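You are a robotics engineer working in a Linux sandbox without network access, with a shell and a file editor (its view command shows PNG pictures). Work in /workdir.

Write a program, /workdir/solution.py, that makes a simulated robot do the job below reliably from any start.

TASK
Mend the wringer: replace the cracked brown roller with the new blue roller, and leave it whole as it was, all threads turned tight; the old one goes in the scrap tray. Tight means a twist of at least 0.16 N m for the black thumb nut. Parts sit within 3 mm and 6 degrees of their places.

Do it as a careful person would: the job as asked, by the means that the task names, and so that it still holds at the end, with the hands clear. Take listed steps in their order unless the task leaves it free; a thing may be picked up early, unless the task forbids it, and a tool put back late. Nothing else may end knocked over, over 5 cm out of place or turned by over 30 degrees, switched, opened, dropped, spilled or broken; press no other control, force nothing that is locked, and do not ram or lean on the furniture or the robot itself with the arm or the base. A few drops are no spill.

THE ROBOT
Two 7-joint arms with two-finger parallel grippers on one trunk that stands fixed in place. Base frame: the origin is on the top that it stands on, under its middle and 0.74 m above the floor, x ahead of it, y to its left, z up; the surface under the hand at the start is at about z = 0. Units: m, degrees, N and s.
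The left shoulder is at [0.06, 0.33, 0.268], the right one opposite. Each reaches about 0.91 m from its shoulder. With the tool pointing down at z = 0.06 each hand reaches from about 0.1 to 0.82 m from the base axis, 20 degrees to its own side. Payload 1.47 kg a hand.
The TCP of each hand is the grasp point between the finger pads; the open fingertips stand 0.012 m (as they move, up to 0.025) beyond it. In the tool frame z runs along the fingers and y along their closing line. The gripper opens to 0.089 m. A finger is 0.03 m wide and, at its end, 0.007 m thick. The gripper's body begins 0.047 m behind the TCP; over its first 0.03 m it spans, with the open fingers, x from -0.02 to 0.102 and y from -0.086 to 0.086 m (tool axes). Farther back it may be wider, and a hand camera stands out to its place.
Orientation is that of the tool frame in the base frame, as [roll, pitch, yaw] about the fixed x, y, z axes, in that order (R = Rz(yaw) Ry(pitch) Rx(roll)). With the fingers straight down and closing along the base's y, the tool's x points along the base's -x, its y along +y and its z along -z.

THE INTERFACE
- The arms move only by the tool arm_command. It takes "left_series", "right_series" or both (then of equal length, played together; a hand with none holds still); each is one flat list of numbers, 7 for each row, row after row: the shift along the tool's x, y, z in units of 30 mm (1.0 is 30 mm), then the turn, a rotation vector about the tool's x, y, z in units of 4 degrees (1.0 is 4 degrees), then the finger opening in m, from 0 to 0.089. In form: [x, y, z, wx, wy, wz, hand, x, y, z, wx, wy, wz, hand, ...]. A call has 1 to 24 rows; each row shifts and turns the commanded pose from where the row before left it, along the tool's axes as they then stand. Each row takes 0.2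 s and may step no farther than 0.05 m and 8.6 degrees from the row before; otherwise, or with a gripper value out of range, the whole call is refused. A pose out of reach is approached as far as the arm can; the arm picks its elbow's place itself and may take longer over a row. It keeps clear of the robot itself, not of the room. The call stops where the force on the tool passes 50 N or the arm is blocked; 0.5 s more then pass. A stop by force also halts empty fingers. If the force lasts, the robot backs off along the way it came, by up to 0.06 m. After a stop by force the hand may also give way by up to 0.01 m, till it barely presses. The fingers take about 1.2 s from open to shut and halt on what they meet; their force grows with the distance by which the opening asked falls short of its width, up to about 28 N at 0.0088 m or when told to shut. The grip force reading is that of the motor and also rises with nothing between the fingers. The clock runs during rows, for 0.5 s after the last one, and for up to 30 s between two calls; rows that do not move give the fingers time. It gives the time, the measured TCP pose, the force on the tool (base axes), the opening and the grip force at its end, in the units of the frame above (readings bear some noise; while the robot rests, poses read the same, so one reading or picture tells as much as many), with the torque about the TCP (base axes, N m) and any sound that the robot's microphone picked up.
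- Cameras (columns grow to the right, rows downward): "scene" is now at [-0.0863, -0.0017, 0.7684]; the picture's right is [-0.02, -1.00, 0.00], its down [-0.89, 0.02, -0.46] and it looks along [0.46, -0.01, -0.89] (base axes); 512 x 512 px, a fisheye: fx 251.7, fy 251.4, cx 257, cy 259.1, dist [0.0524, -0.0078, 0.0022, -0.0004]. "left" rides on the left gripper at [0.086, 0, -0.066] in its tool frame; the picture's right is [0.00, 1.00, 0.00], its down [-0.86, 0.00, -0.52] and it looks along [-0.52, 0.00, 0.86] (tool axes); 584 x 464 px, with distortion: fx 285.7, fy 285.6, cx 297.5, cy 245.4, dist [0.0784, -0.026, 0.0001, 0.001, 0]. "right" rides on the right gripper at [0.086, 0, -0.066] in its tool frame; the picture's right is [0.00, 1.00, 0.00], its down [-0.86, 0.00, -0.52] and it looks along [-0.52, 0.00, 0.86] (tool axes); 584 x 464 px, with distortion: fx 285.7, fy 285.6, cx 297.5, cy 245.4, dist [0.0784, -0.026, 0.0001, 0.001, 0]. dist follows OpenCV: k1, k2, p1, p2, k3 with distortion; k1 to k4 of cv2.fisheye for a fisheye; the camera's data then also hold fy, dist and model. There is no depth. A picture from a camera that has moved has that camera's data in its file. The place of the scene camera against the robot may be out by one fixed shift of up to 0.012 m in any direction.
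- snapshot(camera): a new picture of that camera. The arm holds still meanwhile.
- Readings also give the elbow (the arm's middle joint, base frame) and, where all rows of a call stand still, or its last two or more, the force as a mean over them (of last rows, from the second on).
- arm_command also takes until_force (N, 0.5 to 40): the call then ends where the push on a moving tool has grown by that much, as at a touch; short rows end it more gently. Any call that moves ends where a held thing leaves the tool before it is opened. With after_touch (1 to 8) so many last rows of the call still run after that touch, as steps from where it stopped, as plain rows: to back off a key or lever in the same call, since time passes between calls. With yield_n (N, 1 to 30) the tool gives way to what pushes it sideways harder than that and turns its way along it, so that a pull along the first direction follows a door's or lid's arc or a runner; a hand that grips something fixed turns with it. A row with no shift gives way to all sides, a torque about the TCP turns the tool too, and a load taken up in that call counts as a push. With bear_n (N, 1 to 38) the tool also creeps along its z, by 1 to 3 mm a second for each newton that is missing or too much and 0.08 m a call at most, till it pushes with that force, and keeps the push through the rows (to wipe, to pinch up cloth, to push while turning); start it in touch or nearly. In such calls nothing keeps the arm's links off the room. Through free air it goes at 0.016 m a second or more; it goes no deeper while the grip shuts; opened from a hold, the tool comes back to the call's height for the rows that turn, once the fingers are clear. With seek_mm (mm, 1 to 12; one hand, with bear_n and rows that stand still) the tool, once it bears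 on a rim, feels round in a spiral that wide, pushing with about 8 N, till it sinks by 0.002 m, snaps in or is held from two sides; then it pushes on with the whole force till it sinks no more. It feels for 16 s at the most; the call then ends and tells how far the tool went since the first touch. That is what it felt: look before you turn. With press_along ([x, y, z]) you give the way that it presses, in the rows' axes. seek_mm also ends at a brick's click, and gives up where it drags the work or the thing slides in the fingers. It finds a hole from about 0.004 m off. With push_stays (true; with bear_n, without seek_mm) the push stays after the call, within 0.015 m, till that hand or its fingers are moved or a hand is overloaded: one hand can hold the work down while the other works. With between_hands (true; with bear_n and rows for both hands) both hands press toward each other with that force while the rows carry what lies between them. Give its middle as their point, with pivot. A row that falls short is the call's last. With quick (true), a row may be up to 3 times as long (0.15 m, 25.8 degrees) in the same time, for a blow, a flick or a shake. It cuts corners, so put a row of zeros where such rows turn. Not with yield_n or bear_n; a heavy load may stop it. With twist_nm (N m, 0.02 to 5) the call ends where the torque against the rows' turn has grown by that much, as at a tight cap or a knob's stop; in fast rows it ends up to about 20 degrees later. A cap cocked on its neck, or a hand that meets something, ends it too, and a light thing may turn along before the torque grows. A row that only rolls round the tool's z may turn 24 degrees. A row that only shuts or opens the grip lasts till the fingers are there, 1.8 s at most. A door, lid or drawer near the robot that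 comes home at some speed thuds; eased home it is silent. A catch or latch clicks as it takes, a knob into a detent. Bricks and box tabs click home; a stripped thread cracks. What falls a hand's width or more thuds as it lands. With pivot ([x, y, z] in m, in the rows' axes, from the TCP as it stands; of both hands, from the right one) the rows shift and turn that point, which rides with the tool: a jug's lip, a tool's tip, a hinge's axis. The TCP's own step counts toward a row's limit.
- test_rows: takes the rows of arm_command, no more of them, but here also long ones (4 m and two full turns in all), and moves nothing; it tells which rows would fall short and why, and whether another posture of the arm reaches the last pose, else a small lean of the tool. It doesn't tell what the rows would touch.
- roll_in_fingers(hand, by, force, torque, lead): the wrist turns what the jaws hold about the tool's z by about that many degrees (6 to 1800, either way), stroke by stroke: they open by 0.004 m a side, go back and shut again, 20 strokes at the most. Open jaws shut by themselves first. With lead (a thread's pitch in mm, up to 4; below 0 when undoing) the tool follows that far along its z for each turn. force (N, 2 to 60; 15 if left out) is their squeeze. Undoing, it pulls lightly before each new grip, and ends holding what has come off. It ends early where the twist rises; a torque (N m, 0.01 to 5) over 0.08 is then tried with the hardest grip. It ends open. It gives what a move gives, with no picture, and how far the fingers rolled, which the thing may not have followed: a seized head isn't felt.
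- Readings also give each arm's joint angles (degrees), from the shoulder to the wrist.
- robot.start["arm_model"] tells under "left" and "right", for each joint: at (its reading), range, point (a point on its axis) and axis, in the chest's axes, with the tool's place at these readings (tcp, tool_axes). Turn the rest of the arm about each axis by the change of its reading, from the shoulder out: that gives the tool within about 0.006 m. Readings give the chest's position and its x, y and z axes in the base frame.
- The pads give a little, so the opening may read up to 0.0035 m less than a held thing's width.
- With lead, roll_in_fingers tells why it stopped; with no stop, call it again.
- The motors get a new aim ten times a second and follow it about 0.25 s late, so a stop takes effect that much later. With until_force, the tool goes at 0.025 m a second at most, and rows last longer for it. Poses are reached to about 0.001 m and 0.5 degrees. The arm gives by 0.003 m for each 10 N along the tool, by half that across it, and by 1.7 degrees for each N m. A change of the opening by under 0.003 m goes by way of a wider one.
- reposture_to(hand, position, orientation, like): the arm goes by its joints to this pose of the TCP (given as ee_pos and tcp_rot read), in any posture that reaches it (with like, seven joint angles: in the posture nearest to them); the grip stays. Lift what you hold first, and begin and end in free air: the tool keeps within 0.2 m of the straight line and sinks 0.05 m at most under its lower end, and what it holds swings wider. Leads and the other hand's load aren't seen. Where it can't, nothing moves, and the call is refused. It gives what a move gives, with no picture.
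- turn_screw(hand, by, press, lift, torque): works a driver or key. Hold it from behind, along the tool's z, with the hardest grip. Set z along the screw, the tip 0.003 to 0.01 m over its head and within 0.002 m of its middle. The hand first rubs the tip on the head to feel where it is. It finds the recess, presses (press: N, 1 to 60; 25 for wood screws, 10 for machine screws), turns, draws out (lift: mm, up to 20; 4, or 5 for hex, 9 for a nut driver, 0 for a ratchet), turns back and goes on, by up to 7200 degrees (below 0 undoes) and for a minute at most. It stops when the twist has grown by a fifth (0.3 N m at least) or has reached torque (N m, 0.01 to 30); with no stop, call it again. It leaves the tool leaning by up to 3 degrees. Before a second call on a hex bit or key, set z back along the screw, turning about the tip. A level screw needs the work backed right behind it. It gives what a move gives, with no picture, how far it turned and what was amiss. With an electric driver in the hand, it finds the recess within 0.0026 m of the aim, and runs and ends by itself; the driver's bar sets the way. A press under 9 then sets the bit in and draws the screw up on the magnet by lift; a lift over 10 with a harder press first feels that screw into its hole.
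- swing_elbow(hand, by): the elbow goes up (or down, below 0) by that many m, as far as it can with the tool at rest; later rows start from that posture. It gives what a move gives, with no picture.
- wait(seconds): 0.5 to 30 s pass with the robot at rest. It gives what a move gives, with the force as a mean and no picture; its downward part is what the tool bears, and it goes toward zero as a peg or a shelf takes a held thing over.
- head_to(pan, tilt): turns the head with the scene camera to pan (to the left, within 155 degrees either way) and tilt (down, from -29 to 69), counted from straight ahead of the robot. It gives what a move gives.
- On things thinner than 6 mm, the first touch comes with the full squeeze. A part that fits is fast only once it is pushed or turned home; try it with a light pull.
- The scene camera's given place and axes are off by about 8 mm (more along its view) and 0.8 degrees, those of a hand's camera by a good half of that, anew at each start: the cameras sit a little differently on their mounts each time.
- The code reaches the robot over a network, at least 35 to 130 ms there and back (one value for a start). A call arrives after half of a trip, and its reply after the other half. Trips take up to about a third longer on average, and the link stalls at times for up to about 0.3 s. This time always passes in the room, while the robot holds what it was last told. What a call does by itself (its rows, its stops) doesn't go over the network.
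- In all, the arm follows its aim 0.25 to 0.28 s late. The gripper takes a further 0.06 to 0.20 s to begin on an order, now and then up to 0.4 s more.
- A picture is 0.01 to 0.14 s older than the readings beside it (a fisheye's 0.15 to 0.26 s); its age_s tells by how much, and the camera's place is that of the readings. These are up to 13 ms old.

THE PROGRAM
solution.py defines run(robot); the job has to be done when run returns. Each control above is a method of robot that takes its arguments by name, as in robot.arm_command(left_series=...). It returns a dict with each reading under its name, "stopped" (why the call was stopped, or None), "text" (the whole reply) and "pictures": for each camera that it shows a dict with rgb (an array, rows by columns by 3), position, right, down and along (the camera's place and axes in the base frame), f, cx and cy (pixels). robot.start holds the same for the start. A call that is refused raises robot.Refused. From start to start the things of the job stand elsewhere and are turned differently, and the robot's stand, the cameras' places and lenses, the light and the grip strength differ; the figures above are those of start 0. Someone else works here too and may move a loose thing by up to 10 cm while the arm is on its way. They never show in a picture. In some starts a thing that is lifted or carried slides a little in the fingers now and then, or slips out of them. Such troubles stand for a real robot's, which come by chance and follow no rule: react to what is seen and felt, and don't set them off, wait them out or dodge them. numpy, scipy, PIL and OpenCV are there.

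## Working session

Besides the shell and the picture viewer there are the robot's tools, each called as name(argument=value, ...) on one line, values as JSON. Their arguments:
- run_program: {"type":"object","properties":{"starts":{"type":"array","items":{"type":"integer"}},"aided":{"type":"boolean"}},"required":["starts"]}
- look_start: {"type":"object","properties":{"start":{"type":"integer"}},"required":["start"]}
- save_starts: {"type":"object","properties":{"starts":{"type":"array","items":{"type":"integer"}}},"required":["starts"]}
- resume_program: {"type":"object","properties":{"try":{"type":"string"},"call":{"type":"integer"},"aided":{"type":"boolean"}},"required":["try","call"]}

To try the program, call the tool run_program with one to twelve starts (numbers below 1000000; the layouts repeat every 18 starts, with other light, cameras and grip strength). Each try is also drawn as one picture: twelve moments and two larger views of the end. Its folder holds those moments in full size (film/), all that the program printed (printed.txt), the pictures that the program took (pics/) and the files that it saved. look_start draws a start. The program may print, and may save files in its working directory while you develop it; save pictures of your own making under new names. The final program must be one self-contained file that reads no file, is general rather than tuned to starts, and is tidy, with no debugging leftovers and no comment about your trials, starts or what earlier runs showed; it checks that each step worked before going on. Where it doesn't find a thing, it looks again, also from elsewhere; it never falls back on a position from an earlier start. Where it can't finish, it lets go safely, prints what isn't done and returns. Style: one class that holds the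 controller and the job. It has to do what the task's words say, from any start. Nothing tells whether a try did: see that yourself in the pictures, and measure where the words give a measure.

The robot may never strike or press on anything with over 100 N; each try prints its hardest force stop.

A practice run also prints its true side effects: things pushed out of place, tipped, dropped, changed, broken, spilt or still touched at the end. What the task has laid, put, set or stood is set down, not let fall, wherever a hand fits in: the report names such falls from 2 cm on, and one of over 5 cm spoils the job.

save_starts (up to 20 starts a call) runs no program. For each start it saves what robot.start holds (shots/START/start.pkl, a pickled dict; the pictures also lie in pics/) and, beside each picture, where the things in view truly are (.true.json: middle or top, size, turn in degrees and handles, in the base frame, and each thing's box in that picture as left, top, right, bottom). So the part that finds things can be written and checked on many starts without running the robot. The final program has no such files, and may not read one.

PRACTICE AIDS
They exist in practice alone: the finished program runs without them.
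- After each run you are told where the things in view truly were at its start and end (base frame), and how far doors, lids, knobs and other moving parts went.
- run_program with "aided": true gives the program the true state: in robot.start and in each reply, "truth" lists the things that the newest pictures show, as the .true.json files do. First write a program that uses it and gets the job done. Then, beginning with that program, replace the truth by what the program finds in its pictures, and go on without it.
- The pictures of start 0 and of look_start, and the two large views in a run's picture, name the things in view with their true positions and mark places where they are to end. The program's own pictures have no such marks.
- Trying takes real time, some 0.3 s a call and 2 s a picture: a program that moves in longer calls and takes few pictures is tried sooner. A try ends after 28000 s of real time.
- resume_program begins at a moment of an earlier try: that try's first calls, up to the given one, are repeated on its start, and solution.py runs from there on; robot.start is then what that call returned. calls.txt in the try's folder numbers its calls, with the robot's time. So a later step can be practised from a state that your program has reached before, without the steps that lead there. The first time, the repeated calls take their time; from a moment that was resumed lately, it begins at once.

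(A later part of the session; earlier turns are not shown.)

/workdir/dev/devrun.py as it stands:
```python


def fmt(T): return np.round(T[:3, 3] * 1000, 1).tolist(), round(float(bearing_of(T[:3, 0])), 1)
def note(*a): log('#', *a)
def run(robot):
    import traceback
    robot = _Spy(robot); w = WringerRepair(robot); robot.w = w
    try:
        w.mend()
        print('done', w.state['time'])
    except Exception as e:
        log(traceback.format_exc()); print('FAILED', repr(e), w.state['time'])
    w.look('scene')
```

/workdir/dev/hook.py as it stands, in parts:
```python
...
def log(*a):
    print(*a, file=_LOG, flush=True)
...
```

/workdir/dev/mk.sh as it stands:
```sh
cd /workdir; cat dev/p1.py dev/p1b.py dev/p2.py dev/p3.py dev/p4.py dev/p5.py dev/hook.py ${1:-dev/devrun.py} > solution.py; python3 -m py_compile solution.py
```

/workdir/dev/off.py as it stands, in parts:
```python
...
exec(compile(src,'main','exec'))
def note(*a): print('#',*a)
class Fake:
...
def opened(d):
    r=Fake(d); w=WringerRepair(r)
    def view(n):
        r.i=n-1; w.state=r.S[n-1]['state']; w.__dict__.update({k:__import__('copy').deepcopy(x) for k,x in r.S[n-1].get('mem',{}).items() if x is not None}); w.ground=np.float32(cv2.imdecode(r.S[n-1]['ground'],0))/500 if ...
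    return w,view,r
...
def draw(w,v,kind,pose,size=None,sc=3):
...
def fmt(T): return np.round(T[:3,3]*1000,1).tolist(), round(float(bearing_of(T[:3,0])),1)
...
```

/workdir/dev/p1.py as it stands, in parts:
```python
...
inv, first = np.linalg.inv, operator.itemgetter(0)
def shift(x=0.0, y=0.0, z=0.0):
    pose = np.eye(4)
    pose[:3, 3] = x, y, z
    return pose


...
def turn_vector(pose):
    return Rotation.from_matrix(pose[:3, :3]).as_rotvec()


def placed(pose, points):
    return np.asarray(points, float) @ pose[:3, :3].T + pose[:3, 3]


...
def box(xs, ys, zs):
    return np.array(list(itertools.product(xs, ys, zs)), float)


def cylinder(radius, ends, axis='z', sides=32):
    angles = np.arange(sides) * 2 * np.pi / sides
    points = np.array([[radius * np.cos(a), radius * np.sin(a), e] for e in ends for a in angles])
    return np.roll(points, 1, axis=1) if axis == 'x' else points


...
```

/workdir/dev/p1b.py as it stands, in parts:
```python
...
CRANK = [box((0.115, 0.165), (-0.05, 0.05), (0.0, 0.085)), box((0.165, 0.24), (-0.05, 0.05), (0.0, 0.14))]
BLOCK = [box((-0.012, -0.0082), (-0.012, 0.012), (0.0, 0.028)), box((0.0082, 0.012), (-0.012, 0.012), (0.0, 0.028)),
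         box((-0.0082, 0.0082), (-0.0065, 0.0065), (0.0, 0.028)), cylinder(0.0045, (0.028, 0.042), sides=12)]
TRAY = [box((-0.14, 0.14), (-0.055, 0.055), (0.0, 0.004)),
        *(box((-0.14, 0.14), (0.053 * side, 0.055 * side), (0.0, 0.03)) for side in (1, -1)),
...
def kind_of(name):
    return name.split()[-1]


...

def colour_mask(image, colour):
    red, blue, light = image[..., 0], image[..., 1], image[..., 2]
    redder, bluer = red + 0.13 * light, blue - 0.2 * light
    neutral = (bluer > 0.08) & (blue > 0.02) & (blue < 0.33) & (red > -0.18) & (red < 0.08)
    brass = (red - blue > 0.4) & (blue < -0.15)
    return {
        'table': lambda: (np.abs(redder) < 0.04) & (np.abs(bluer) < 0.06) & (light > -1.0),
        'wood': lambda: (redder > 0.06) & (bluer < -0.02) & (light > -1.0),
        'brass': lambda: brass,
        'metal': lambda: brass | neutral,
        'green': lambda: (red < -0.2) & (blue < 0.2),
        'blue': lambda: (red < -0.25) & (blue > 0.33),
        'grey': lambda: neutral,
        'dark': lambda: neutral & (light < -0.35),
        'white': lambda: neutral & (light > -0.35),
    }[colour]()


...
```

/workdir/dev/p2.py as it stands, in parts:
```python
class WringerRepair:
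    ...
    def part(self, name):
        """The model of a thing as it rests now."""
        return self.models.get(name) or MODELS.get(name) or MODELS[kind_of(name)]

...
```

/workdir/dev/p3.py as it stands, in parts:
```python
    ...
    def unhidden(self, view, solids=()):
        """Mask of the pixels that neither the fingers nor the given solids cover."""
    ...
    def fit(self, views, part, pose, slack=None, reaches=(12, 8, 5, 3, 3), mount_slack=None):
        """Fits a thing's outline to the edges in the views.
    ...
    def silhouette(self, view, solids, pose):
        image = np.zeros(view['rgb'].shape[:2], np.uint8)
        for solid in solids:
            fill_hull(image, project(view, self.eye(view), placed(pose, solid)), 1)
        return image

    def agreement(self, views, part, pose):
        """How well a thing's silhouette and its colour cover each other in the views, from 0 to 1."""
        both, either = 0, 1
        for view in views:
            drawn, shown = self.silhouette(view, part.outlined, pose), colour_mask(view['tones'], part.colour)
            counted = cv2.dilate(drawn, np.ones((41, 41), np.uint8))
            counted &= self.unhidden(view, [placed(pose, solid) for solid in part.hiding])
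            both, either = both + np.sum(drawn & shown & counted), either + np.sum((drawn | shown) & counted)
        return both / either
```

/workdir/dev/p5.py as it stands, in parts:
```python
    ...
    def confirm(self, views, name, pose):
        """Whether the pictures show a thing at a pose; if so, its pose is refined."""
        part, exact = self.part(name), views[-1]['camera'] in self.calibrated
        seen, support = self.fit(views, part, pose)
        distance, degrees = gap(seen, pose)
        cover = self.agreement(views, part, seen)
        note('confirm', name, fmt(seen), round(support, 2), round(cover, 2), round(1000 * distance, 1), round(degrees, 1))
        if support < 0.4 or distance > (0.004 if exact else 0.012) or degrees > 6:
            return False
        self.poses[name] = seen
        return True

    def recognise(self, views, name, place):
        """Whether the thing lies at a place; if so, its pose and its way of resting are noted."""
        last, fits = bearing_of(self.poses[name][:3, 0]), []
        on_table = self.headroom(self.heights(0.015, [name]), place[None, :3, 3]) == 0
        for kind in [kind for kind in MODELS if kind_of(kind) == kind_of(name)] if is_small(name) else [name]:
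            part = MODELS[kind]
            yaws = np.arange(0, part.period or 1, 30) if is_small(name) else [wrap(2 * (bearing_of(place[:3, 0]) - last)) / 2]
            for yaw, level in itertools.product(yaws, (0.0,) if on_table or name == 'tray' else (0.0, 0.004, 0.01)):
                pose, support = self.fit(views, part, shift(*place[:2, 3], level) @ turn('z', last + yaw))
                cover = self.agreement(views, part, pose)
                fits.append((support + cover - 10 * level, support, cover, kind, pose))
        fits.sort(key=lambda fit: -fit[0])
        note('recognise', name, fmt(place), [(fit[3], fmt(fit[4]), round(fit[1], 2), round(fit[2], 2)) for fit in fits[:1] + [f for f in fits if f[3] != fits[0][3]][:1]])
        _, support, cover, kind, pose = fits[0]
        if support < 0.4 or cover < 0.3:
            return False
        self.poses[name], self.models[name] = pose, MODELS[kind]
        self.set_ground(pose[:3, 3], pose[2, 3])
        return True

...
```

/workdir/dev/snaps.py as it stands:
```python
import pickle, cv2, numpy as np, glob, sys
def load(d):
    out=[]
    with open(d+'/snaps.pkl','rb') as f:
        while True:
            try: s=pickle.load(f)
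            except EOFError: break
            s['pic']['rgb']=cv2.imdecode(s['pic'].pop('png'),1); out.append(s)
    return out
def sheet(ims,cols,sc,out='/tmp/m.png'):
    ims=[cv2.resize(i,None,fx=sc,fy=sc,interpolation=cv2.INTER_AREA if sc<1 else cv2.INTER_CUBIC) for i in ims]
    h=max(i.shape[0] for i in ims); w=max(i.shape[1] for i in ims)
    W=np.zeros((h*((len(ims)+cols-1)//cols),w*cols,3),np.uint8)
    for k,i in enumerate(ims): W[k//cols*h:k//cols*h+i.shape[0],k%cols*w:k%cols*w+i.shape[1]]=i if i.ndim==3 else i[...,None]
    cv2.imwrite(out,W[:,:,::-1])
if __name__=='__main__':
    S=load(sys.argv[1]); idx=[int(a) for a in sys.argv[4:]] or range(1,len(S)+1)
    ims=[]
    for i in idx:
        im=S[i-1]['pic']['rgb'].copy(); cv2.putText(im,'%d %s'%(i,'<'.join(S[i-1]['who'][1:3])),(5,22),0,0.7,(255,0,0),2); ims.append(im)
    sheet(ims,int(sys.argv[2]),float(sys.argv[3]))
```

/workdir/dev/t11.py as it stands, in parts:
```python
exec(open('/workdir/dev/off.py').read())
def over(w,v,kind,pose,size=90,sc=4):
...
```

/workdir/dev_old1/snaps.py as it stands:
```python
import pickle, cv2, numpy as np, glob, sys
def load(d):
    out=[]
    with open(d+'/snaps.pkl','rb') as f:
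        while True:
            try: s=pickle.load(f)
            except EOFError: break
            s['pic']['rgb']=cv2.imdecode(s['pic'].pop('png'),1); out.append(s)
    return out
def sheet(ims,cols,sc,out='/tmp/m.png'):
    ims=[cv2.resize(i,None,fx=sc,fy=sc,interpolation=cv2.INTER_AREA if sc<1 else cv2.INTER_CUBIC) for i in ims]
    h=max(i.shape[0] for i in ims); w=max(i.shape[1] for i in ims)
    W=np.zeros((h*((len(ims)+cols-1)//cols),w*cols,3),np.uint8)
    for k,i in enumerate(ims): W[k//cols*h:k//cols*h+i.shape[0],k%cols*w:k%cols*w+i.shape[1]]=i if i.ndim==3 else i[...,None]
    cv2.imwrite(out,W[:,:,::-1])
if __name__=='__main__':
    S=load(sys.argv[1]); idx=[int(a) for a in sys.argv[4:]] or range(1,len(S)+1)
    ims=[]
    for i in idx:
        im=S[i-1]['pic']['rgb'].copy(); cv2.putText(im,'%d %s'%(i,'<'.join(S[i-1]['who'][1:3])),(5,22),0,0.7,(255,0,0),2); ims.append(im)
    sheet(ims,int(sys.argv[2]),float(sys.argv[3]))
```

View /tmp/m.png

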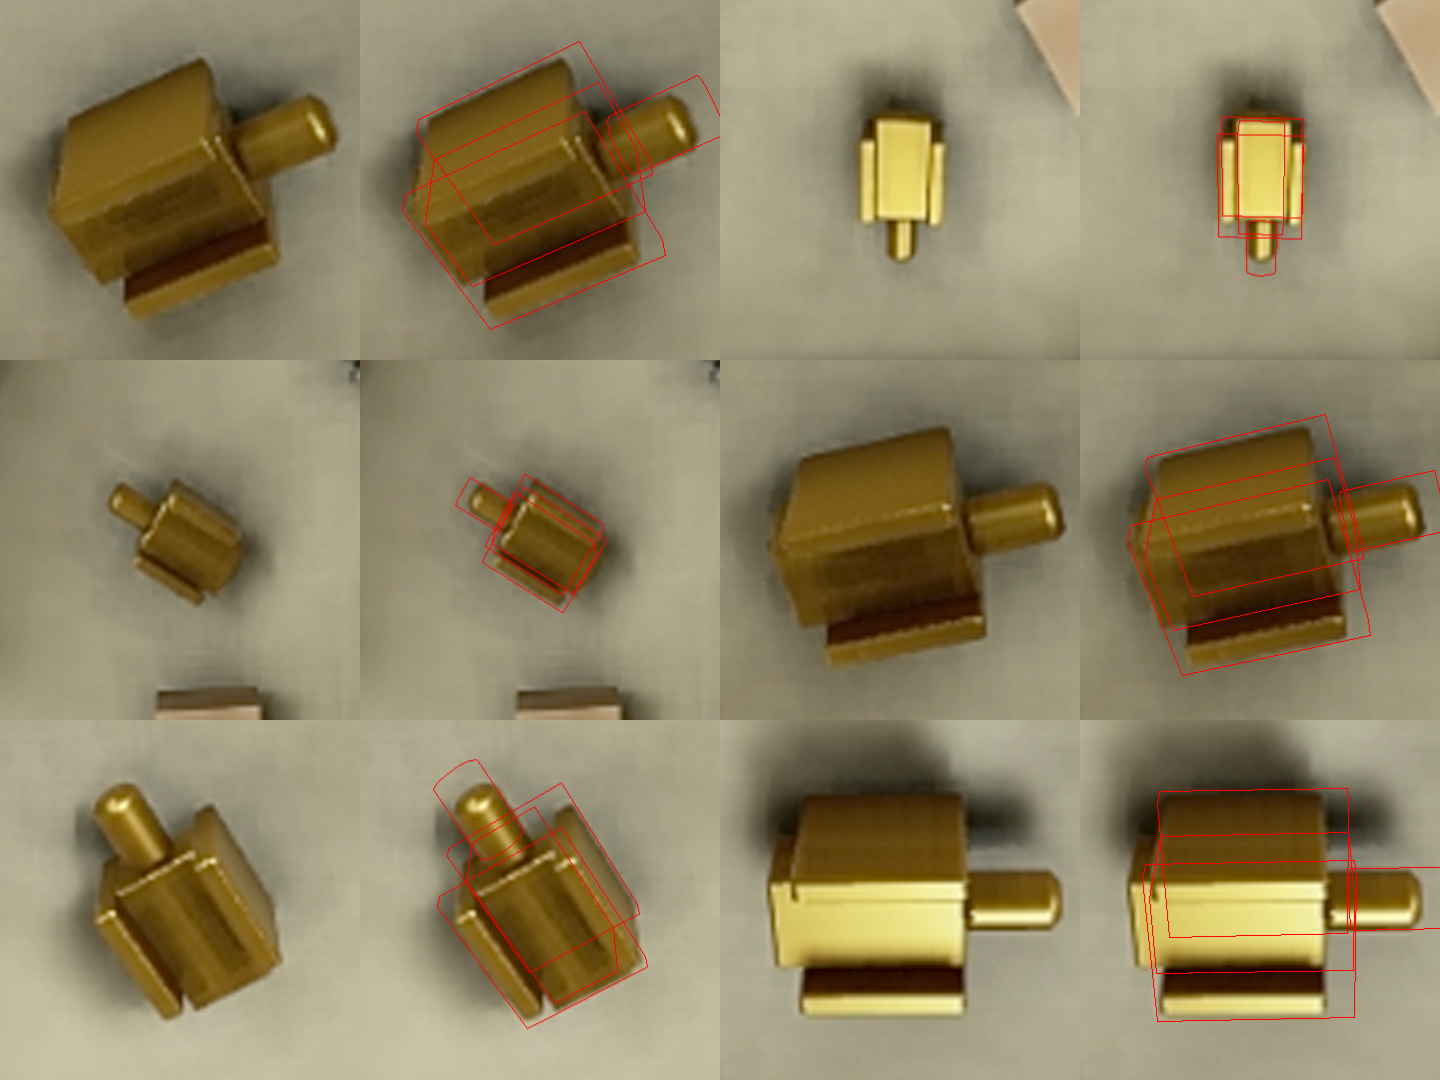

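```bash
cd /workdir && python3 - <<'EOF'
def sub(path, old, new, count=1):
    s=open(path).read()
    assert old in s, (path, old[:60])
    open(path,'w').write(s.replace(old,new,count))
s=open('dev/p1b.py').read()
a=s.index("BLOCK = ["); b=s.index("TRAY = [")
s=s[:a]+"""BLOCK = [*(box((0.008 * side, 0.0117 * side), (-0.0115, 0.0115), (0.004, 0.028)) for side in (1, -1)),
         box((-0.008, 0.008), (-0.007, 0.007), (0.0, 0.028)), cylinder(0.004, (0.028, 0.0415), sides=12)]
"""+s[b:]
s=s.replace("""        'metal': lambda: brass | neutral,
""","""        'steel': lambda: closed(neutral),
        'metal': lambda: closed(brass | neutral),
""").replace("def colour_mask(","""def closed(mask):
    return cv2.morphologyEx(np.uint8(mask), cv2.MORPH_CLOSE, np.ones((5, 5), np.uint8)) > 0


def colour_mask(""")
open('dev/p1b.py','w').write(s)
s=open('dev/p3.py').read()
s=s[:s.index("    def agreement(")]+'''    def agreement(self, views, solids, colour, pose):
        """How well the solids' silhouette and a colour cover each other in the views, from 0 to 1."""
        both, either = 0, 1
        for view in views:
            drawn, shown = self.silhouette(view, solids, pose), colour_mask(view['tones'], colour)
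            counted = cv2.dilate(drawn, np.ones((41, 41), np.uint8)) & self.unhidden(view)
            both, either = both + np.sum(drawn & shown & counted), either + np.sum((drawn | shown) & counted)
        return both / either

    def steel_share(self, views, part, pose):
        """How much of the place of a bearing's spring shows steel."""
        places = [self.silhouette(view, part.hiding, pose) & self.unhidden(view) for view in views]
        steel = sum(np.sum(place & colour_mask(view['tones'], 'steel')) for place, view in zip(places, views))
        return steel / (np.sum(places) + 1)
'''
open('dev/p3.py','w').write(s)
sub('dev/p5.py', """        cover = self.agreement(views, part, seen)
        note('confirm', name, fmt(seen), round(support, 2), round(cover, 2), round""", """        note('confirm', name, fmt(seen), round(support, 2), round""")
sub('dev/p5.py', "cover = self.agreement(views, part, pose)", "cover = max(self.agreement(views, part.outlined + more, part.colour, pose) for more in ([], part.hiding))")
s=open('dev/off.py').read()
s=s.replace("def note(*a): print('#',*a)","def note(*a): print('#',*[str(x).replace('np.float32','').replace('np.float64','') for x in a])")
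s=s.replace("if x is not None});","if x is not None and k!='resting'});")
open('dev/off.py','w').write(s)
s=open('dev/devrun.py').read().replace("def note(*a): log('#', *a)","def note(*a): log('#', *[str(x).replace('np.float32', '').replace('np.float64', '') for x in a])")
open('dev/devrun.py','w').write(s)
EOF
cat > dev/t12.py <<'EOF'
exec(open('/workdir/dev/off.py').read())
def near(v,key,p): 
    t=min([t for t in v['truth'] if key in t['name']],key=lambda t:np.linalg.norm(np.array(t['centre'][:2])-p)); return t['centre'],t['yaw'],t['tilt']
for d,name,sets in (('011_start19','far bearing',[(27,(.339,.290)),(34,(.354,.091)),(40,(.164,-.151))]),('011_start18','near bearing',[(43,(.437,.044)),(69,(.594,.253))]),('011_start25','far bearing',[(63,(.114,-.154))])):
    w,view,r=opened('runs/'+d)
    for n,p in sets:
        V=[view(i) for i in range(n,n+3)]
        print(d,n,V[0]['who'][1:3],near(V[0],'bearing',p))
        t=time.time(); ok=w.recognise(V,name,shift(*p)); print(ok,round(time.time()-t,1),[round(w.steel_share([v],w.part(name),w.poses[name]),2) for v in V])
for d in ('011_start20','011_start22','011_start25','011_start29','011_start18'):
    w,view,r=opened('runs/'+d); out=[]
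    for i,s in enumerate(r.S):
        if s['camera']!='scene' and s['who'][1] in ('in_fingers','close_in','sag'):
            v=view(i+1)
            for name in ('near bearing','far bearing'):
                pose=w.poses[name] if s['who'][1]!='sag' or w.held[1]!=name else v['tool']@w.held[2]
                if np.linalg.norm((pose-v['tool'])[:2,3])<0.025 and (pose-v['tool'])[2,3]>-0.1 and 'bar' not in w.seated:
                    out.append('%s %.2f/%.2f'%(s['who'][1][:3],w.steel_share([v],w.part(name),pose),w.fit([v],w.part(name),pose)[1]))
    print(d,out)
EOF
python3 dev/t12.py | cut -c1-260
```

```text
011_start19 27 ['overlook', 'locate'] ([0.333, 0.297, 0.012], 85.0, 90)
# recognise far bearing ([339.0, 290.0, 0.0], 0.0) [('edgewise bearing', ([338.6, 297.7, 0.0], 174.2), (0.88), (0.9)), ('lying bearing', ([339.2, 297.7, 0.0], 175.4), (0.85), (0.9))]
True 6.7 [np.float64(0.0), np.float64(0.0), np.float64(0.0)]
011_start19 34 ['overlook', 'locate'] ([0.351, 0.089, 0.012], 146.0, 90)
# recognise far bearing ([354.0, 91.0, 0.0], 0.0) [('edgewise bearing', ([353.5, 94.5, 0.0], -123.7), (0.88), (0.86)), ('lying bearing', ([353.5, 94.5, 0.0], -123.8), (0.84), (0.84))]
True 8.5 [np.float64(0.0), np.float64(0.07), np.float64(0.0)]
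011_start19 40 ['overlook', 'locate'] ([0.159, -0.149, 0.012], 87.0, 90)
# recognise far bearing ([164.0, -151.0, 0.0], 0.0) [('edgewise bearing', ([163.9, -149.0, 0.0], 176.4), (0.85), (0.9)), ('lying bearing', ([163.8, -149.0, 0.0], 178.2), (0.84), (0.88))]
True 7.1 [np.float64(0.0), np.float64(0.0), np.float64(0.0)]
011_start18 43 ['overlook', 'locate'] ([0.442, 0.046, 0.012], -69.0, 90)
# recognise near bearing ([437.0, 44.0, 0.0], 0.0) [('edgewise bearing', ([438.5, 44.4, 0.0], 21.1), (0.91), (0.84)), ('lying bearing', ([438.8, 44.5, 0.0], 21.0), (0.85), (0.84))]
True 10.1 [np.float64(0.65), np.float64(0.8), np.float64(0.65)]
011_start18 69 ['overlook', 'locate'] ([0.594, 0.253, 0.021], 142.0, 0)
# recognise near bearing ([594.0, 253.0, 0.0], 0.0) [('bearing', ([594.2, 253.0, 0.0], 142.0), (0.87), (0.73)), ('edgewise bearing', ([593.7, 252.1, 0.0], 148.8), (0.39), (0.61))]
True 8.6 [np.float64(0.88), np.float64(0.56), np.float64(0.8)]
011_start25 63 ['overlook', 'locate'] ([0.112, -0.151, 0.021], -90.0, 0)
# recognise far bearing ([114.0, -154.0, 0.0], 0.0) [('bearing', ([113.3, -151.3, 0.0], 84.9), (0.82), (0.77)), ('edgewise bearing', ([112.6, -151.2, 0.0], -1.9), (0.54), (0.61))]
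True 9.8 [np.float64(0.81), np.float64(0.54), np.float64(0.53)]
011_start20 ['in_ 0.64/0.62', 'in_ 0.59/0.62', 'clo 0.63/0.86', 'in_ 0.71/0.54', 'sag 0.58/0.58', 'clo 0.73/0.98', 'in_ 0.79/0.71', 'sag 0.71/0.57']
011_start22 ['in_ 0.33/0.67', 'in_ 0.49/0.62', 'clo 0.43/0.97', 'in_ 0.55/0.67', 'sag 0.54/0.80', 'clo 0.06/0.81', 'clo 0.33/0.94', 'in_ 0.40/0.64', 'sag 0.39/0.89']
011_start25 ['in_ 0.49/0.31', 'in_ 0.65/0.63', 'clo 0.66/0.97', 'in_ 0.79/0.70', 'sag 0.78/0.67', 'clo 0.36/0.90']
011_start29 ['in_ 0.49/0.50', 'in_ 0.49/0.60', 'clo 0.64/1.00', 'in_ 0.72/0.33', 'sag 0.52/0.38', 'clo 0.15/0.95', 'in_ 0.51/0.80', 'sag 0.31/0.87', 'clo 0.13/0.98', 'in_ 0.57/0.84', 'sag 0.32/0.90', 'clo 0.27/0.98', 'in_ 0.42/0.60', 'sag 0.30/0.96']
011_start18 ['in_ 0.67/0.75', 'in_ 0.78/0.64', 'clo 0.57/0.66', 'clo 0.58/0.69', 'clo 0.57/0.69', 'clo 0.57/0.67', 'clo 0.56/0.79', 'in_ 0.50/0.89']
```

```bash
cd /workdir && for s in 20 22 29; do echo == $s; grep -E "^#|true" runs/011_start$s/log.txt | grep -E -B1 "sag|DROP" | grep -v "^--" | cut -c1-200; grep -E "^# (fit in|tight|nut at)" runs/011_start$s/log.txt | cut -c3-90 | awk '{printf "%s | ", $0}' | sed 's/fit in //g' | cut -c1-2600; echo; done
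```

```text
== 20
  true [(' roller', [0.294, 0.317, 0.142], 90.0, 8), ('bearing', [0.409, 0.25, 0.021], -60.0, 0)]
# sag new roller ([290.9, 318.1, 122.5], 90.0) ([291.2, 318.1, 124.9], 90.0) 0.65 ([290.4, 317.2, 122.9], 90.0) 0.81
  true [('bearing', [0.292, 0.422, 0.156], -90.0, 0), (' spring', [0.292, 0.422, 0.178], -90.0, 0)]
# sag near bearing ([291.8, 422.3, 134.8], -89.9) ([291.8, 422.3, 134.7], -89.9) 0.64 ([291.5, 421.5, 134.5], -89.9) 1.0
  true [('bearing', [0.294, 0.213, 0.154], -89.0, 0), (' spring', [0.293, 0.213, 0.176], -90.0, 0)]
# sag far bearing ([294.0, 212.7, 133.2], -89.7) ([294.0, 212.7, 133.4], -89.7) 1.0 ([294.1, 212.4, 133.1], -89.7) 1.0
  true [('ure bar', [0.296, 0.32, 0.22], -90.0, 0), ('bearing', [0.294, 0.425, 0.129], -90.0, 1)]
# sag bar ([295.9, 319.4, 209.7], -90.2) ([295.9, 319.4, 212.7], -90.2) 0.34 ([295.1, 319.4, 210.3], -90.2) 0.59
  true [('umb nut', [0.294, 0.47, 0.219], 22.0, 1), (' spring', [0.294, 0.425, 0.151], -90.0, 1)]
# sag near nut ([293.9, 469.8, 210.2], 180.0) ([293.9, 469.8, 210.2], 180.0) 0.97 ([293.0, 469.9, 209.6], 180.0) 0.94
  true [('umb nut', [0.294, 0.17, 0.218], 51.0, 0), (' spring', [0.294, 0.214, 0.152], -90.0, 1)]
# sag far nut ([294.5, 170.7, 209.3], 104.7) ([294.5, 170.7, 209.6], 104.7) 0.92 ([293.4, 170.7, 208.8], 104.7) 0.96
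new roller [0. 0.] 3 27.9 [ 0.7 -0.3] | new roller [0. 0.] 8 25.7 [0.2 0.2] | new roller [0.0008 0.    ] 3 28.4 [-0.1 -0.3] | new roller [0.0008 0.    ] 8 27.3 [0.1 0.1] | new roller [-0.0008  0.    ] 3 0.9 [ 0.2 -0.4] | near bearing [0. 0.] 3 16.4 [ 0.4 -0.3] | near bearing [0. 0.] 8 -0.3 [0.6 0.6] | far bearing [0. 0.] 3 1.8 [0.5 0. ] | bar [0. 0.] 3 34.8 [-1.5  0.3] | bar [0. 0.] 8 34.0 [-1.2  0.2] | bar [0.0008 0.    ] 3 2.8 [0.4 0.2] | near nut [0. 0.] 3 5.2 [0.2 0.6] | near nut [0. 0.] 8 -1.0 [ 0.2 -0.1] | tight 8 the twist at the wrist rose to the torque asked for 11.0 | nut at ([294.4, 469.6, 186.1], -90.0) 0.9028317 | far nut [0. 0.] 3 5.3 [ 0.3 -0.3] | far nut [0. 0.] 8 -1.1 [0.3 0.1] | tight 8 the twist at the wrist rose to the torque asked for 11.0 | nut at ([294.3, 169.7, 186.3], -90.0) 0.8851081 | 

== 22
  true [(' roller', [0.246, 0.021, 0.144], -90.0, 159), ('umb nut', [0.391, 0.13, 0.009], 20.0, 0)]
# sag new roller ([240.4, 21.7, 124.6], 90.0) ([240.3, 21.7, 123.9], 90.0) 0.6 ([240.2, 21.4, 125.7], 90.0) 0.87
  true [(' spring', [0.244, 0.125, 0.177], -90.0, 0), ('bearing', [0.243, 0.125, 0.155], -90.0, 0)]
# sag near bearing ([245.4, 124.6, 134.3], -90.1) ([245.4, 124.6, 134.0], -90.1) 0.44 ([245.3, 125.8, 134.3], -90.1) 0.9
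  true [('bearing', [0.246, -0.083, 0.155], -90.0, 0), (' spring', [0.246, -0.083, 0.177], -91.0, 0)]
# sag far bearing ([245.0, -83.4, 134.2], -90.2) ([245.0, -83.4, 134.4], -90.2) 0.66 ([244.1, -83.0, 134.3], -90.2) 0.83
  true [('ure bar', [0.246, 0.019, 0.219], -90.0, 0), (' roller', [0.245, 0.02, 0.102], -90.0, 161)]
# sag bar ([245.7, 19.9, 209.3], -90.0) ([245.7, 19.9, 210.2], -90.0) 0.58 ([245.7, 19.9, 210.2], -90.0) 0.59
  true [('umb nut', [0.246, 0.169, 0.219], 17.0, 0), ('bearing', [0.245, 0.125, 0.129], -90.0, 2)]
# sag near nut ([245.9, 169.4, 209.8], 105.4) ([245.9, 169.4, 210.8], 105.4) 0.92 ([245.0, 170.4, 209.6], 105.4) 0.96
# in fingers far nut ([370.9, -109.2, -0.0], 81.9) ([370.6, -109.0, -0.0], 81.9) 0.9 along 0.36
# DROPPED far nut ([326.7, -120.8, 190.0], -25.7)
  true [('umb nut', [0.245, -0.128, 0.217], -52.0, 0), (' spring', [0.246, -0.086, 0.151], -90.0, 0)]
# sag far nut ([244.8, -128.9, 209.3], 60.0) ([244.8, -128.9, 209.7], 60.0) 0.58 ([245.3, -126.5, 207.5], 60.0) 0.96
new roller [0. 0.] 3 11.0 [-0.7 -0.1] | new roller [0. 0.] 8 0.1 [-0.2 -0.2] | near bearing [0. 0.] 3 2.5 [ 0.5 -0.3] | far bearing [0. 0.] 3 19.8 [0.7 0.2] | far bearing [0. 0.] 8 -0.4 [-0.8 -0.9] | bar [0. 0.] 3 -0.1 [0.3 0.1] | near nut [0. 0.] 3 5.0 [ 0.3 -0.5] | near nut [0. 0.] 8 -1.3 [-0.  -0.9] | tight 8 the twist at the wrist rose to the torque asked for 1.0 | nut at ([245.5, 170.6, 186.1], -90.0) 0.8371352 | far nut [0. 0.] 3 5.4 [ 0.2 -0.5] | far nut [0. 0.] 8 -1.2 [-0.2 -0.5] | tight 8 the twist at the wrist rose to the torque asked for 11.0 | nut at ([245.2, -129.3, 186.8], -90.0) 0.8824668 | 

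== 29
  true [(' roller', [0.295, 0.222, 0.145], 90.0, 7), ('umb nut', [0.429, 0.369, 0.009], 62.0, 0)]
# sag new roller ([294.8, 219.7, 124.6], 90.1) ([294.8, 219.7, 125.2], 90.1) 0.68 ([294.9, 220.2, 125.5], 90.1) 0.75
  true [(' roller', [0.292, 0.218, 0.143], 90.0, 6), ('umb nut', [0.429, 0.369, 0.009], 62.0, 0)]
# sag new roller ([292.5, 221.4, 123.5], 89.7) ([292.5, 221.4, 123.1], 89.7) 0.64 ([292.7, 221.4, 123.5], 89.7) 0.68
  true [('bearing', [0.29, 0.327, 0.152], -90.0, 0), (' spring', [0.29, 0.327, 0.174], -90.0, 0)]
# sag near bearing ([293.4, 326.9, 133.5], -90.1) ([293.4, 327.0, 134.1], -90.1) 0.6 ([292.6, 327.0, 134.3], -90.1) 0.7
  true [(' spring', [0.298, 0.117, 0.179], -90.0, 0), ('bearing', [0.299, 0.117, 0.157], -90.0, 0)]
# sag far bearing ([295.9, 117.2, 135.4], 89.9) ([295.9, 117.2, 135.7], 89.9) 0.72 ([296.2, 117.7, 136.0], 89.9) 0.89
  true [(' spring', [0.296, 0.114, 0.178], -90.0, 0), ('bearing', [0.297, 0.114, 0.156], -90.0, 0)]
# sag far bearing ([294.2, 113.9, 134.7], 90.2) ([294.2, 113.9, 134.6], 90.2) 0.86 ([294.2, 114.3, 134.7], 90.2) 0.9
  true [(' spring', [0.296, 0.114, 0.179], -90.0, 0), ('bearing', [0.297, 0.114, 0.157], -90.0, 0)]
# sag far bearing ([294.0, 114.7, 135.6], 90.1) ([294.0, 114.7, 135.3], 90.1) 0.52 ([294.4, 115.3, 136.2], 90.1) 0.96
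  true [('ure bar', [0.294, 0.221, 0.218], -90.0, 0), ('bearing', [0.295, 0.114, 0.13], -90.0, 1)]
# sag bar ([294.4, 221.3, 210.7], -90.1) ([294.4, 221.3, 207.8], -90.1) 0.66 ([294.0, 221.3, 208.8], -90.1) 0.81
  true [('umb nut', [0.294, 0.37, 0.221], 53.0, 0), ('bearing', [0.296, 0.326, 0.129], -90.0, 3)]
# sag near nut ([295.0, 370.3, 209.2], 150.0) ([295.0, 370.2, 212.5], 150.0) 0.86 ([293.4, 370.1, 211.3], 150.0) 0.99
  true [('umb nut', [0.295, 0.073, 0.217], -83.0, 0), ('bearing', [0.295, 0.114, 0.13], -90.0, 0)]
# sag far nut ([295.7, 71.7, 208.9], -150.2) ([295.7, 71.7, 209.7], -150.2) 0.96 ([294.8, 73.0, 208.2], -150.2) 0.95
new roller [0. 0.] 3 30.1 [ 0.3 -0.2] | new roller [0. 0.] 8 28.7 [ 0.9 -0.5] | new roller [0.0008 0.    ] 3 29.0 [ 0.1 -0.4] | new roller [0.0008 0.    ] 8 26.9 [ 0.3 -0.8] | new roller [-0.0008  0.    ] 3 28.6 [0.3 0.2] | new roller [-0.0008  0.    ] 8 28.4 [0.4 0.2] | new roller [0.     0.0008] 3 28.9 [ 0.2 -0.5] | new roller [0.     0.0008] 8 28.5 [ 0.1 -0.5] | new roller [-0.     -0.0008] 3 28.3 [ 0.8 -0.5] | new roller [-0.     -0.0008] 8 26.3 [ 0.6 -0.7] | new roller [0.0006 0.0006] 3 23.2 [-0.4 -1.7] | new roller [0.0006 0.0006] 8 22.7 [ 0.1 -1.7] | new roller [-0.0006 -0.0006] 3 28.4 [1.4 0.5] | new roller [-0.0006 -0.0006] 8 28.0 [1.2 0.4] | new roller [-0.0006  0.0006] 3 28.8 [-0.1  0. ] | new roller [-0.0006  0.0006] 8 25.7 [-0.1  0.9] | new roller [ 0.0006 -0.0006] 3 27.7 [1.2 0.9] | new roller [ 0.0006 -0.0006] 8 26.5 [1.1 0.5] | new roller [0.0016 0.    ] 3 23.4 [ 0.  -0.3] | new roller [0.0016 0.    ] 8 22.9 [ 0.2 -0.2] | new roller [-0.0016  0.    ] 3 27.6 [ 0.5 -0.5] | new roller [-0.0016  0.    ] 8 25.1 [0.2 0.4] | new roller [0.     0.0016] 3 30.8 [ 0. -0.] | new roller [0.     0.0016] 8 30.5 [ 0.2 -0.1] | new roller [-0.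     -0.0016] 3 26.5 [ 1. -0.] | new roller [-0.     -0.0016] 8 24.5 [1.2 0.1] | new roller [0.0011 0.0011] 3 28.9 [-0.2 -0.6] | new roller [0.0011 0.0011] 8 25.6 [-0.6  0. ] | new roller [-0.0011 -0.0011] 3 25.4 [ 1.  -0.6] | new roller [-0.0011 -0.0011] 8 23.5 [ 0.8 -0.5] | new roller [-0.0011  0.0011] 3 28.5 [-0.  -0.7] | new roller [-0.0011  0.0011] 8 26.4 [-0.1 -0.6] | new roller [ 0.0011 -0.0011] 3 23.9 [ 0.2 -0.8] | new roller [ 0.0011 -0.0011] 8 21.8 [ 1.  -0.5] | new roller [0. 0.] 3 31.5 [ 0.6 -0.2] | new roller [0. 0.] 8 31.1 [ 1.1 -0. ] | new roller [0.0008 0.    ] 3 30.1 [ 0.1 -0.2] | new roller [0.0008 0.    ] 8 29.1 [ 0.1 -0.7] | new roller [-0.0008  0.    ] 3 26.8 [-0.1  0.5] | new roller [-0.0008  0.    ] 8 24.0 [-0.5  0.5] | new roller [0.     0.0008] 3 29.5 [-0.1  0.3] | new roller [0.     0.0008] 8 28.4 [0.  0.8] | new roller [-0.     -0.0008] 3 30.7 [-0.7 -0.8] | new roller [-0.     -0.0008] 8 28.2 [ 0.2 -1. ] | new roller [0.0006 0.0006] 3 29.6 [-0.1 -0.1] | new roller [0.0006 0.0006] 8 28.6 [ 0.1 -0.3] | new roller [-0.0006 -0.0006] 3 25.8 [0.6 0.6] | new roller [-0.0006 -0.0006] 8 6.1 [0.3 1.1] | near bearing [0. 0.] 3 23.3 [ 1.1 -0.7] | near bearing [0. 0.] 8 2.3 [ 3.1 -0.1] | far bearing [0. 0.] 3 21.1 [-0.2 -0.7] | far bearing [0. 0.] 8 20.4 [-0.9 -1.8] | far bearing [0.0008 0.    ] 3 21.8 [0.5 0. ] | far bearing [0.0008 0.    ] 8 21.9 [ 1.  -0.3] | far bearing [-0.0008  0.    ] 3 21.1 [-0.1
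```

```bash
cd /workdir && cat > dev/t13.py <<'EOF'
exec(open('/workdir/dev/off.py').read())
KEY={'nut':('nut',0.0088),'bearing':('bearing',0.021),'bar':('bar',0.01),'roller':('blue',0.02)}
for d in sys.argv[1:]:
    w,view,r=opened('runs/'+d); out=[]
    for i,s in enumerate(r.S):
        if s['camera']!='scene' and s['who'][1]=='sag':
            v=view(i+1); name=w.held[1]; pose=v['tool']@w.held[2]; key,z=KEY[kind_of(name)]
            c=placed(pose,[0,0,z]); t=min([t for t in v['truth'] if key in t['name']],key=lambda t:np.linalg.norm(t['centre']-c))
            ac=v['tool'][:3,1]; al=np.cross(ac,[0,0,-1.]); al/=np.linalg.norm(al); B=np.array([al,np.cross([0,0,1],al),[0,0,1]])
            if al@v['tool'][:3,0]<0: B[:2]*=-1
            free,sup=w.fit([v],w.part(name),pose,(0.004,0.004,0.004,0,0,0)); c2=placed(free,[0,0,z])
            print(d[-2:],i+1,name.ljust(13),'true-belief',np.round(1000*B@(t['centre']-c),1),'true-fit',np.round(1000*B@(t['centre']-c2),1),round(float(sup),2))
    print('mount',np.round(w.mount['left'][:3,3]*1000,1),np.round(np.degrees(turn_vector(w.mount['left'])),2))
EOF
python3 dev/t13.py 011_start29 011_start20 011_start22 011_start25 011_start18; grep -E "^# (rod|wringer)" runs/011_start29/log.txt
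```

```text
29 38 new roller    true-belief [-2.3  0.3  0.4] true-fit [-1.8  0.2 -0.5] 0.75
29 42 new roller    true-belief [-3.4  0.4 -0.5] true-fit [-3.4  0.6 -0.5] 0.68
29 46 near bearing  true-belief [ 3.4  0.  -2.5] true-fit [ 1.9  0.2 -2.8] 0.36
29 53 far bearing   true-belief [ 3.2 -0.2  0.6] true-fit [ 2.8 -0.7 -0. ] 0.89
29 60 far bearing   true-belief [2.8 0.2 0.3] true-fit [ 2.8 -0.1  0.3] 0.9
29 67 far bearing   true-belief [ 3.1 -0.5  0.4] true-fit [ 2.6 -1.2 -0.2] 0.96
29 71 bar           true-belief [ 0.3 -0.5 -2.7] true-fit [ 0.3 -0.1 -0.8] 0.81
29 75 near nut      true-belief [-1.   0.3  3. ] true-fit [ 0.5 -0.3  0.9] 0.99
29 83 far nut       true-belief [-1.5 -0.  -0.7] true-fit [ 0.1  0.1 -0. ] 0.95
mount [ 2.3  3.  -5.4] [ 0.34 -0.   -0.04]
20 35 new roller    true-belief [-1.2 -0.4 -0.3] true-fit [-0.3 -0.8 -0.7] 0.81
20 39 near bearing  true-belief [-0.2  0.3  0.2] true-fit [-0.6 -0.5  0.5] 0.67
20 43 far bearing   true-belief [ 0.  -0.4 -0.2] true-fit [ 0.6 -0.4 -0.2] 0.69
20 47 bar           true-belief [ 0.6 -0.   0.3] true-fit [ 0.6 -0.8 -0.3] 0.59
20 51 near nut      true-belief [ 0.2  0.2 -0. ] true-fit [ 0.9 -0.4  0.6] 0.94
20 59 far nut       true-belief [-0.1 -0.9 -0.1] true-fit [ 0.8 -0.3  0.4] 0.96
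mount [ 5.1  2.2 -2.8] [ 0.14 -0.23 -0.23]
22 35 new roller    true-belief [0.7 0.  0.2] true-fit [ 0.5  0.3 -0.9] 0.87
22 39 near bearing  true-belief [ 2.3 -0.5 -0.3] true-fit [ 2.7  0.4 -0.4] 0.58
22 52 far bearing   true-belief [ 1.   0.3 -0.2] true-fit [ 1.9 -0.1 -0.3] 0.83
22 56 bar           true-belief [ 0.9  0.3 -0.3] true-fit [ 0.9  0.2 -1.2] 0.59
22 60 near nut      true-belief [ 0.3 -0.2  0.4] true-fit [ 1.6 -0.3  0.6] 0.96
22 74 far nut       true-belief [-0.8  0.2 -1.1] true-fit [ 1.5 -0.3  0.7] 0.96
mount [-3.7  1.4 -0.9] [0.02 0.14 0.13]
25 35 new roller    true-belief [-1.6  0.3  0.2] true-fit [-1.8  0.4 -0.4] 0.77
25 39 near bearing  true-belief [ 1.6  0.5 -0.2] true-fit [0.9 1.3 0. ] 0.67
mount [ 3.3 -1.   0.5] [ 0.21 -0.1  -0.11]
18 41 new roller    true-belief [-2.  -0.2 -0.4] true-fit [-1.2 -1.2  0.1] 0.76
mount [ 0.6  2.6 -5.8] [-0.03  0.16  0.02]
# rod far nut ([295.2, 70.7, 186.5], -90.0) 0.97
# rod far nut ([295.0, 70.7, 186.3], -90.0) 0.94
# rod near nut ([295.0, 370.7, 185.9], -90.0) 0.9
# wringer ([295.0, 220.7, 0.0], -90.0) 0.299972976099637
```

```bash
cd /workdir && cat > dev/t14.py <<'EOF'
exec(open('/workdir/dev/off.py').read())
KEY={'nut':('nut',0.0088),'bearing':('bearing',0.021),'bar':('bar',0.01),'roller':('blue',0.02)}
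ims=[]
for d in sys.argv[1:]:
    w,view,r=opened('runs/'+d); out=[]
    for i,s in enumerate(r.S):
        if s['camera']!='scene' and s['who'][1]=='sag':
            view(i+1); name=w.held[1]; key,z=KEY[kind_of(name)]; grasp=w.held[2]; part=w.part(name)
            vs=view(i+1); v=view(i); pre=w.poses[name]; 
            if r.S[i-1]['who'][1]!='in_fingers': continue
            c=placed(pre,[0,0,z]); t=min([t for t in v['truth'] if key in t['name']],key=lambda t:np.linalg.norm(t['centre']-c))
            al=np.cross(v['tool'][:3,1],[0,0,-1.]); al/=np.linalg.norm(al); al*=np.sign(al@v['tool'][:3,0])
            e=lambda p,t=t: round(1000*al@(t['centre']-placed(p,[0,0,z])),1)
            j=i-1; V=[]
            while r.S[j-1]['who'][1] in ('close_in','overlook') and len(V)<2: V.append(view(j)); j-=1
            view(i)
            a=w.fit([v],part,v['tool']@grasp,(0.004,0.004,0.004,0,0,0)); b=w.fit([vs],part,vs['tool']@grasp,(0.004,0.004,0.004,0,0,0))
            dd=placed(inv(vs['tool'])@b[0],[0,0,z])-placed(inv(v['tool'])@a[0],[0,0,z])
            ts=min([x for x in vs['truth'] if key in x['name']],key=lambda x:np.linalg.norm(x['centre']-vs['tool'][:3,3]))
            td=placed(inv(vs['tool']),ts['centre'])-placed(inv(v['tool']),t['centre'])
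            print(d[-2:],i,name.ljust(13),'pre',e(pre),'single',[e(w.fit([u],part,pre)[0]) for u in V],'inhand',e(w.fit([v],part,pre,(0.006,0.006,0,0,0,0))[0]),'| slide seen',np.round(1000*dd,1),'true',np.round(1000*td,1))
            if d[-2:]=='29' and i in (37,45,52): ims+=[draw(w,V[0],name if 'roller' in name else 'bearing',pre,460 if 'roller' in name else 115,1 if 'roller' in name else 4),draw(w,v,name if 'roller' in name else 'bearing',v['tool']@grasp,460 if 'roller' in name else 115,1 if 'roller' in name else 4)]
sheet(ims[0::2]+ims[1::2],3,1)
EOF
python3 dev/t14.py 011_start29 011_start20 011_start22 011_start25 011_start18 | sed 's/np.float64//g'
```

```text
29 37 new roller    pre 1.7 single [(-1.5), (2.1)] inhand -2.3 | slide seen [-0.2  0.1 -1.5] true [ 0.1 -0.4 -0.4]
29 41 new roller    pre -1.1 single [(-1.1), (-1.2)] inhand -3.0 | slide seen [ 0.   0.5 -0.1] true [-0.4 -0.1  0.5]
29 45 near bearing  pre 0.9 single [(2.1), (-0.4)] inhand 2.5 | slide seen [0.7 0.8 0.1] true [-1.7  0.3  1.9]
29 52 far bearing   pre 0.7 single [(2.0), (1.1)] inhand 2.8 | slide seen [ 0.7 -1.  -0.3] true [ 0.6  0.2 -0.3]
29 59 far bearing   pre 0.7 single [(2.1), (1.5)] inhand 2.9 | slide seen [-2.  -0.9 -1. ] true [ 0.1  0.1 -0.3]
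29 66 far bearing   pre -0.3 single [(0.8), (0.0)] inhand 1.0 | slide seen [ 0.2  1.4 -0.2] true [ 0.5  0.1 -0.1]
29 70 bar           pre 0.5 single [(1.1), (-0.1)] inhand 0.4 | slide seen [-0.   0.9  2.6] true [-0.2  0.6  2.7]
29 74 near nut      pre -0.4 single [(-0.9), (0.2)] inhand -1.0 | slide seen [-1.7 -0.3 -1.8] true [ 0.  -0.4 -2.8]
29 82 far nut       pre -1.4 single [(-1.6), (-0.7)] inhand -1.5 | slide seen [-1.1 -0.5  0.2] true [ 0.1 -0.3  0.9]
20 34 new roller    pre -0.8 single [(-0.8), (-1.0)] inhand -1.4 | slide seen [-0.8  0.5 -0.8] true [0.2 0.5 0.2]
20 38 near bearing  pre -0.3 single [(-0.1), (-1.6)] inhand 0.8 | slide seen [ 0.6 -0.3  0.8] true [-0.2  0.1 -0.4]
20 42 far bearing   pre -0.2 single [(0.2), (-0.8)] inhand -0.0 | slide seen [-0.6  0.3 -0.3] true [-0.1  0.4  0.2]
20 46 bar           pre 0.5 single [(-1.4), (0.5)] inhand 0.5 | slide seen [ 0.  -0.7 -0. ] true [ 0.1 -0.5 -0.3]
20 50 near nut      pre 0.5 single [(0.4), (0.6)] inhand 0.9 | slide seen [-2.2 -0.4  1.5] true [-0.7 -0.5  0.2]
20 58 far nut       pre -0.6 single [(-0.5), (-0.8)] inhand -0.6 | slide seen [-2.4  0.2  1.5] true [0.6 1.1 0.3]
22 34 new roller    pre 0.7 single [(-0.5), (0.7)] inhand 1.1 | slide seen [ 0.8 -0.6 -1. ] true [-0.1 -0.3 -0.3]
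22 38 near bearing  pre 2.0 single [(2.6), (1.6)] inhand 1.4 | slide seen [-0.9  1.4 -0.6] true [-0.1  0.6  0.2]
22 51 far bearing   pre -0.1 single [(2.3), (-0.7)] inhand 0.5 | slide seen [-0.5  0.  -0.1] true [ 0.3 -0.6  0.4]
22 55 bar           pre 0.4 single [(-1.3), (0.5)] inhand 0.4 | slide seen [-0.   0.3  0.8] true [ 0.4 -0.5  0.3]
22 59 near nut      pre -0.3 single [(-0.6), (-0.0)] inhand -0.2 | slide seen [-1.1  0.1 -0. ] true [ 0.5 -0.  -0.2]
22 73 far nut       pre -0.2 single [(-0.7), (0.1)] inhand -0.5 | slide seen [-2.2 -0.4  1.7] true [-0.4 -0.3  1.3]
25 34 new roller    pre 0.4 single [(0.4), (0.8)] inhand -1.1 | slide seen [-0.1  0.2  0.4] true [-0.5 -0.1 -0.2]
25 38 near bearing  pre 1.0 single [(1.3), (1.2)] inhand 1.6 | slide seen [0.5 0.3 0.4] true [-0.2 -0.6  0.1]
18 40 new roller    pre -1.6 single [(-2.2), (-1.3)] inhand -2.3 | slide seen [-0.5 -0.6 -1.2] true [ 0.2 -0.1  0.4]
```

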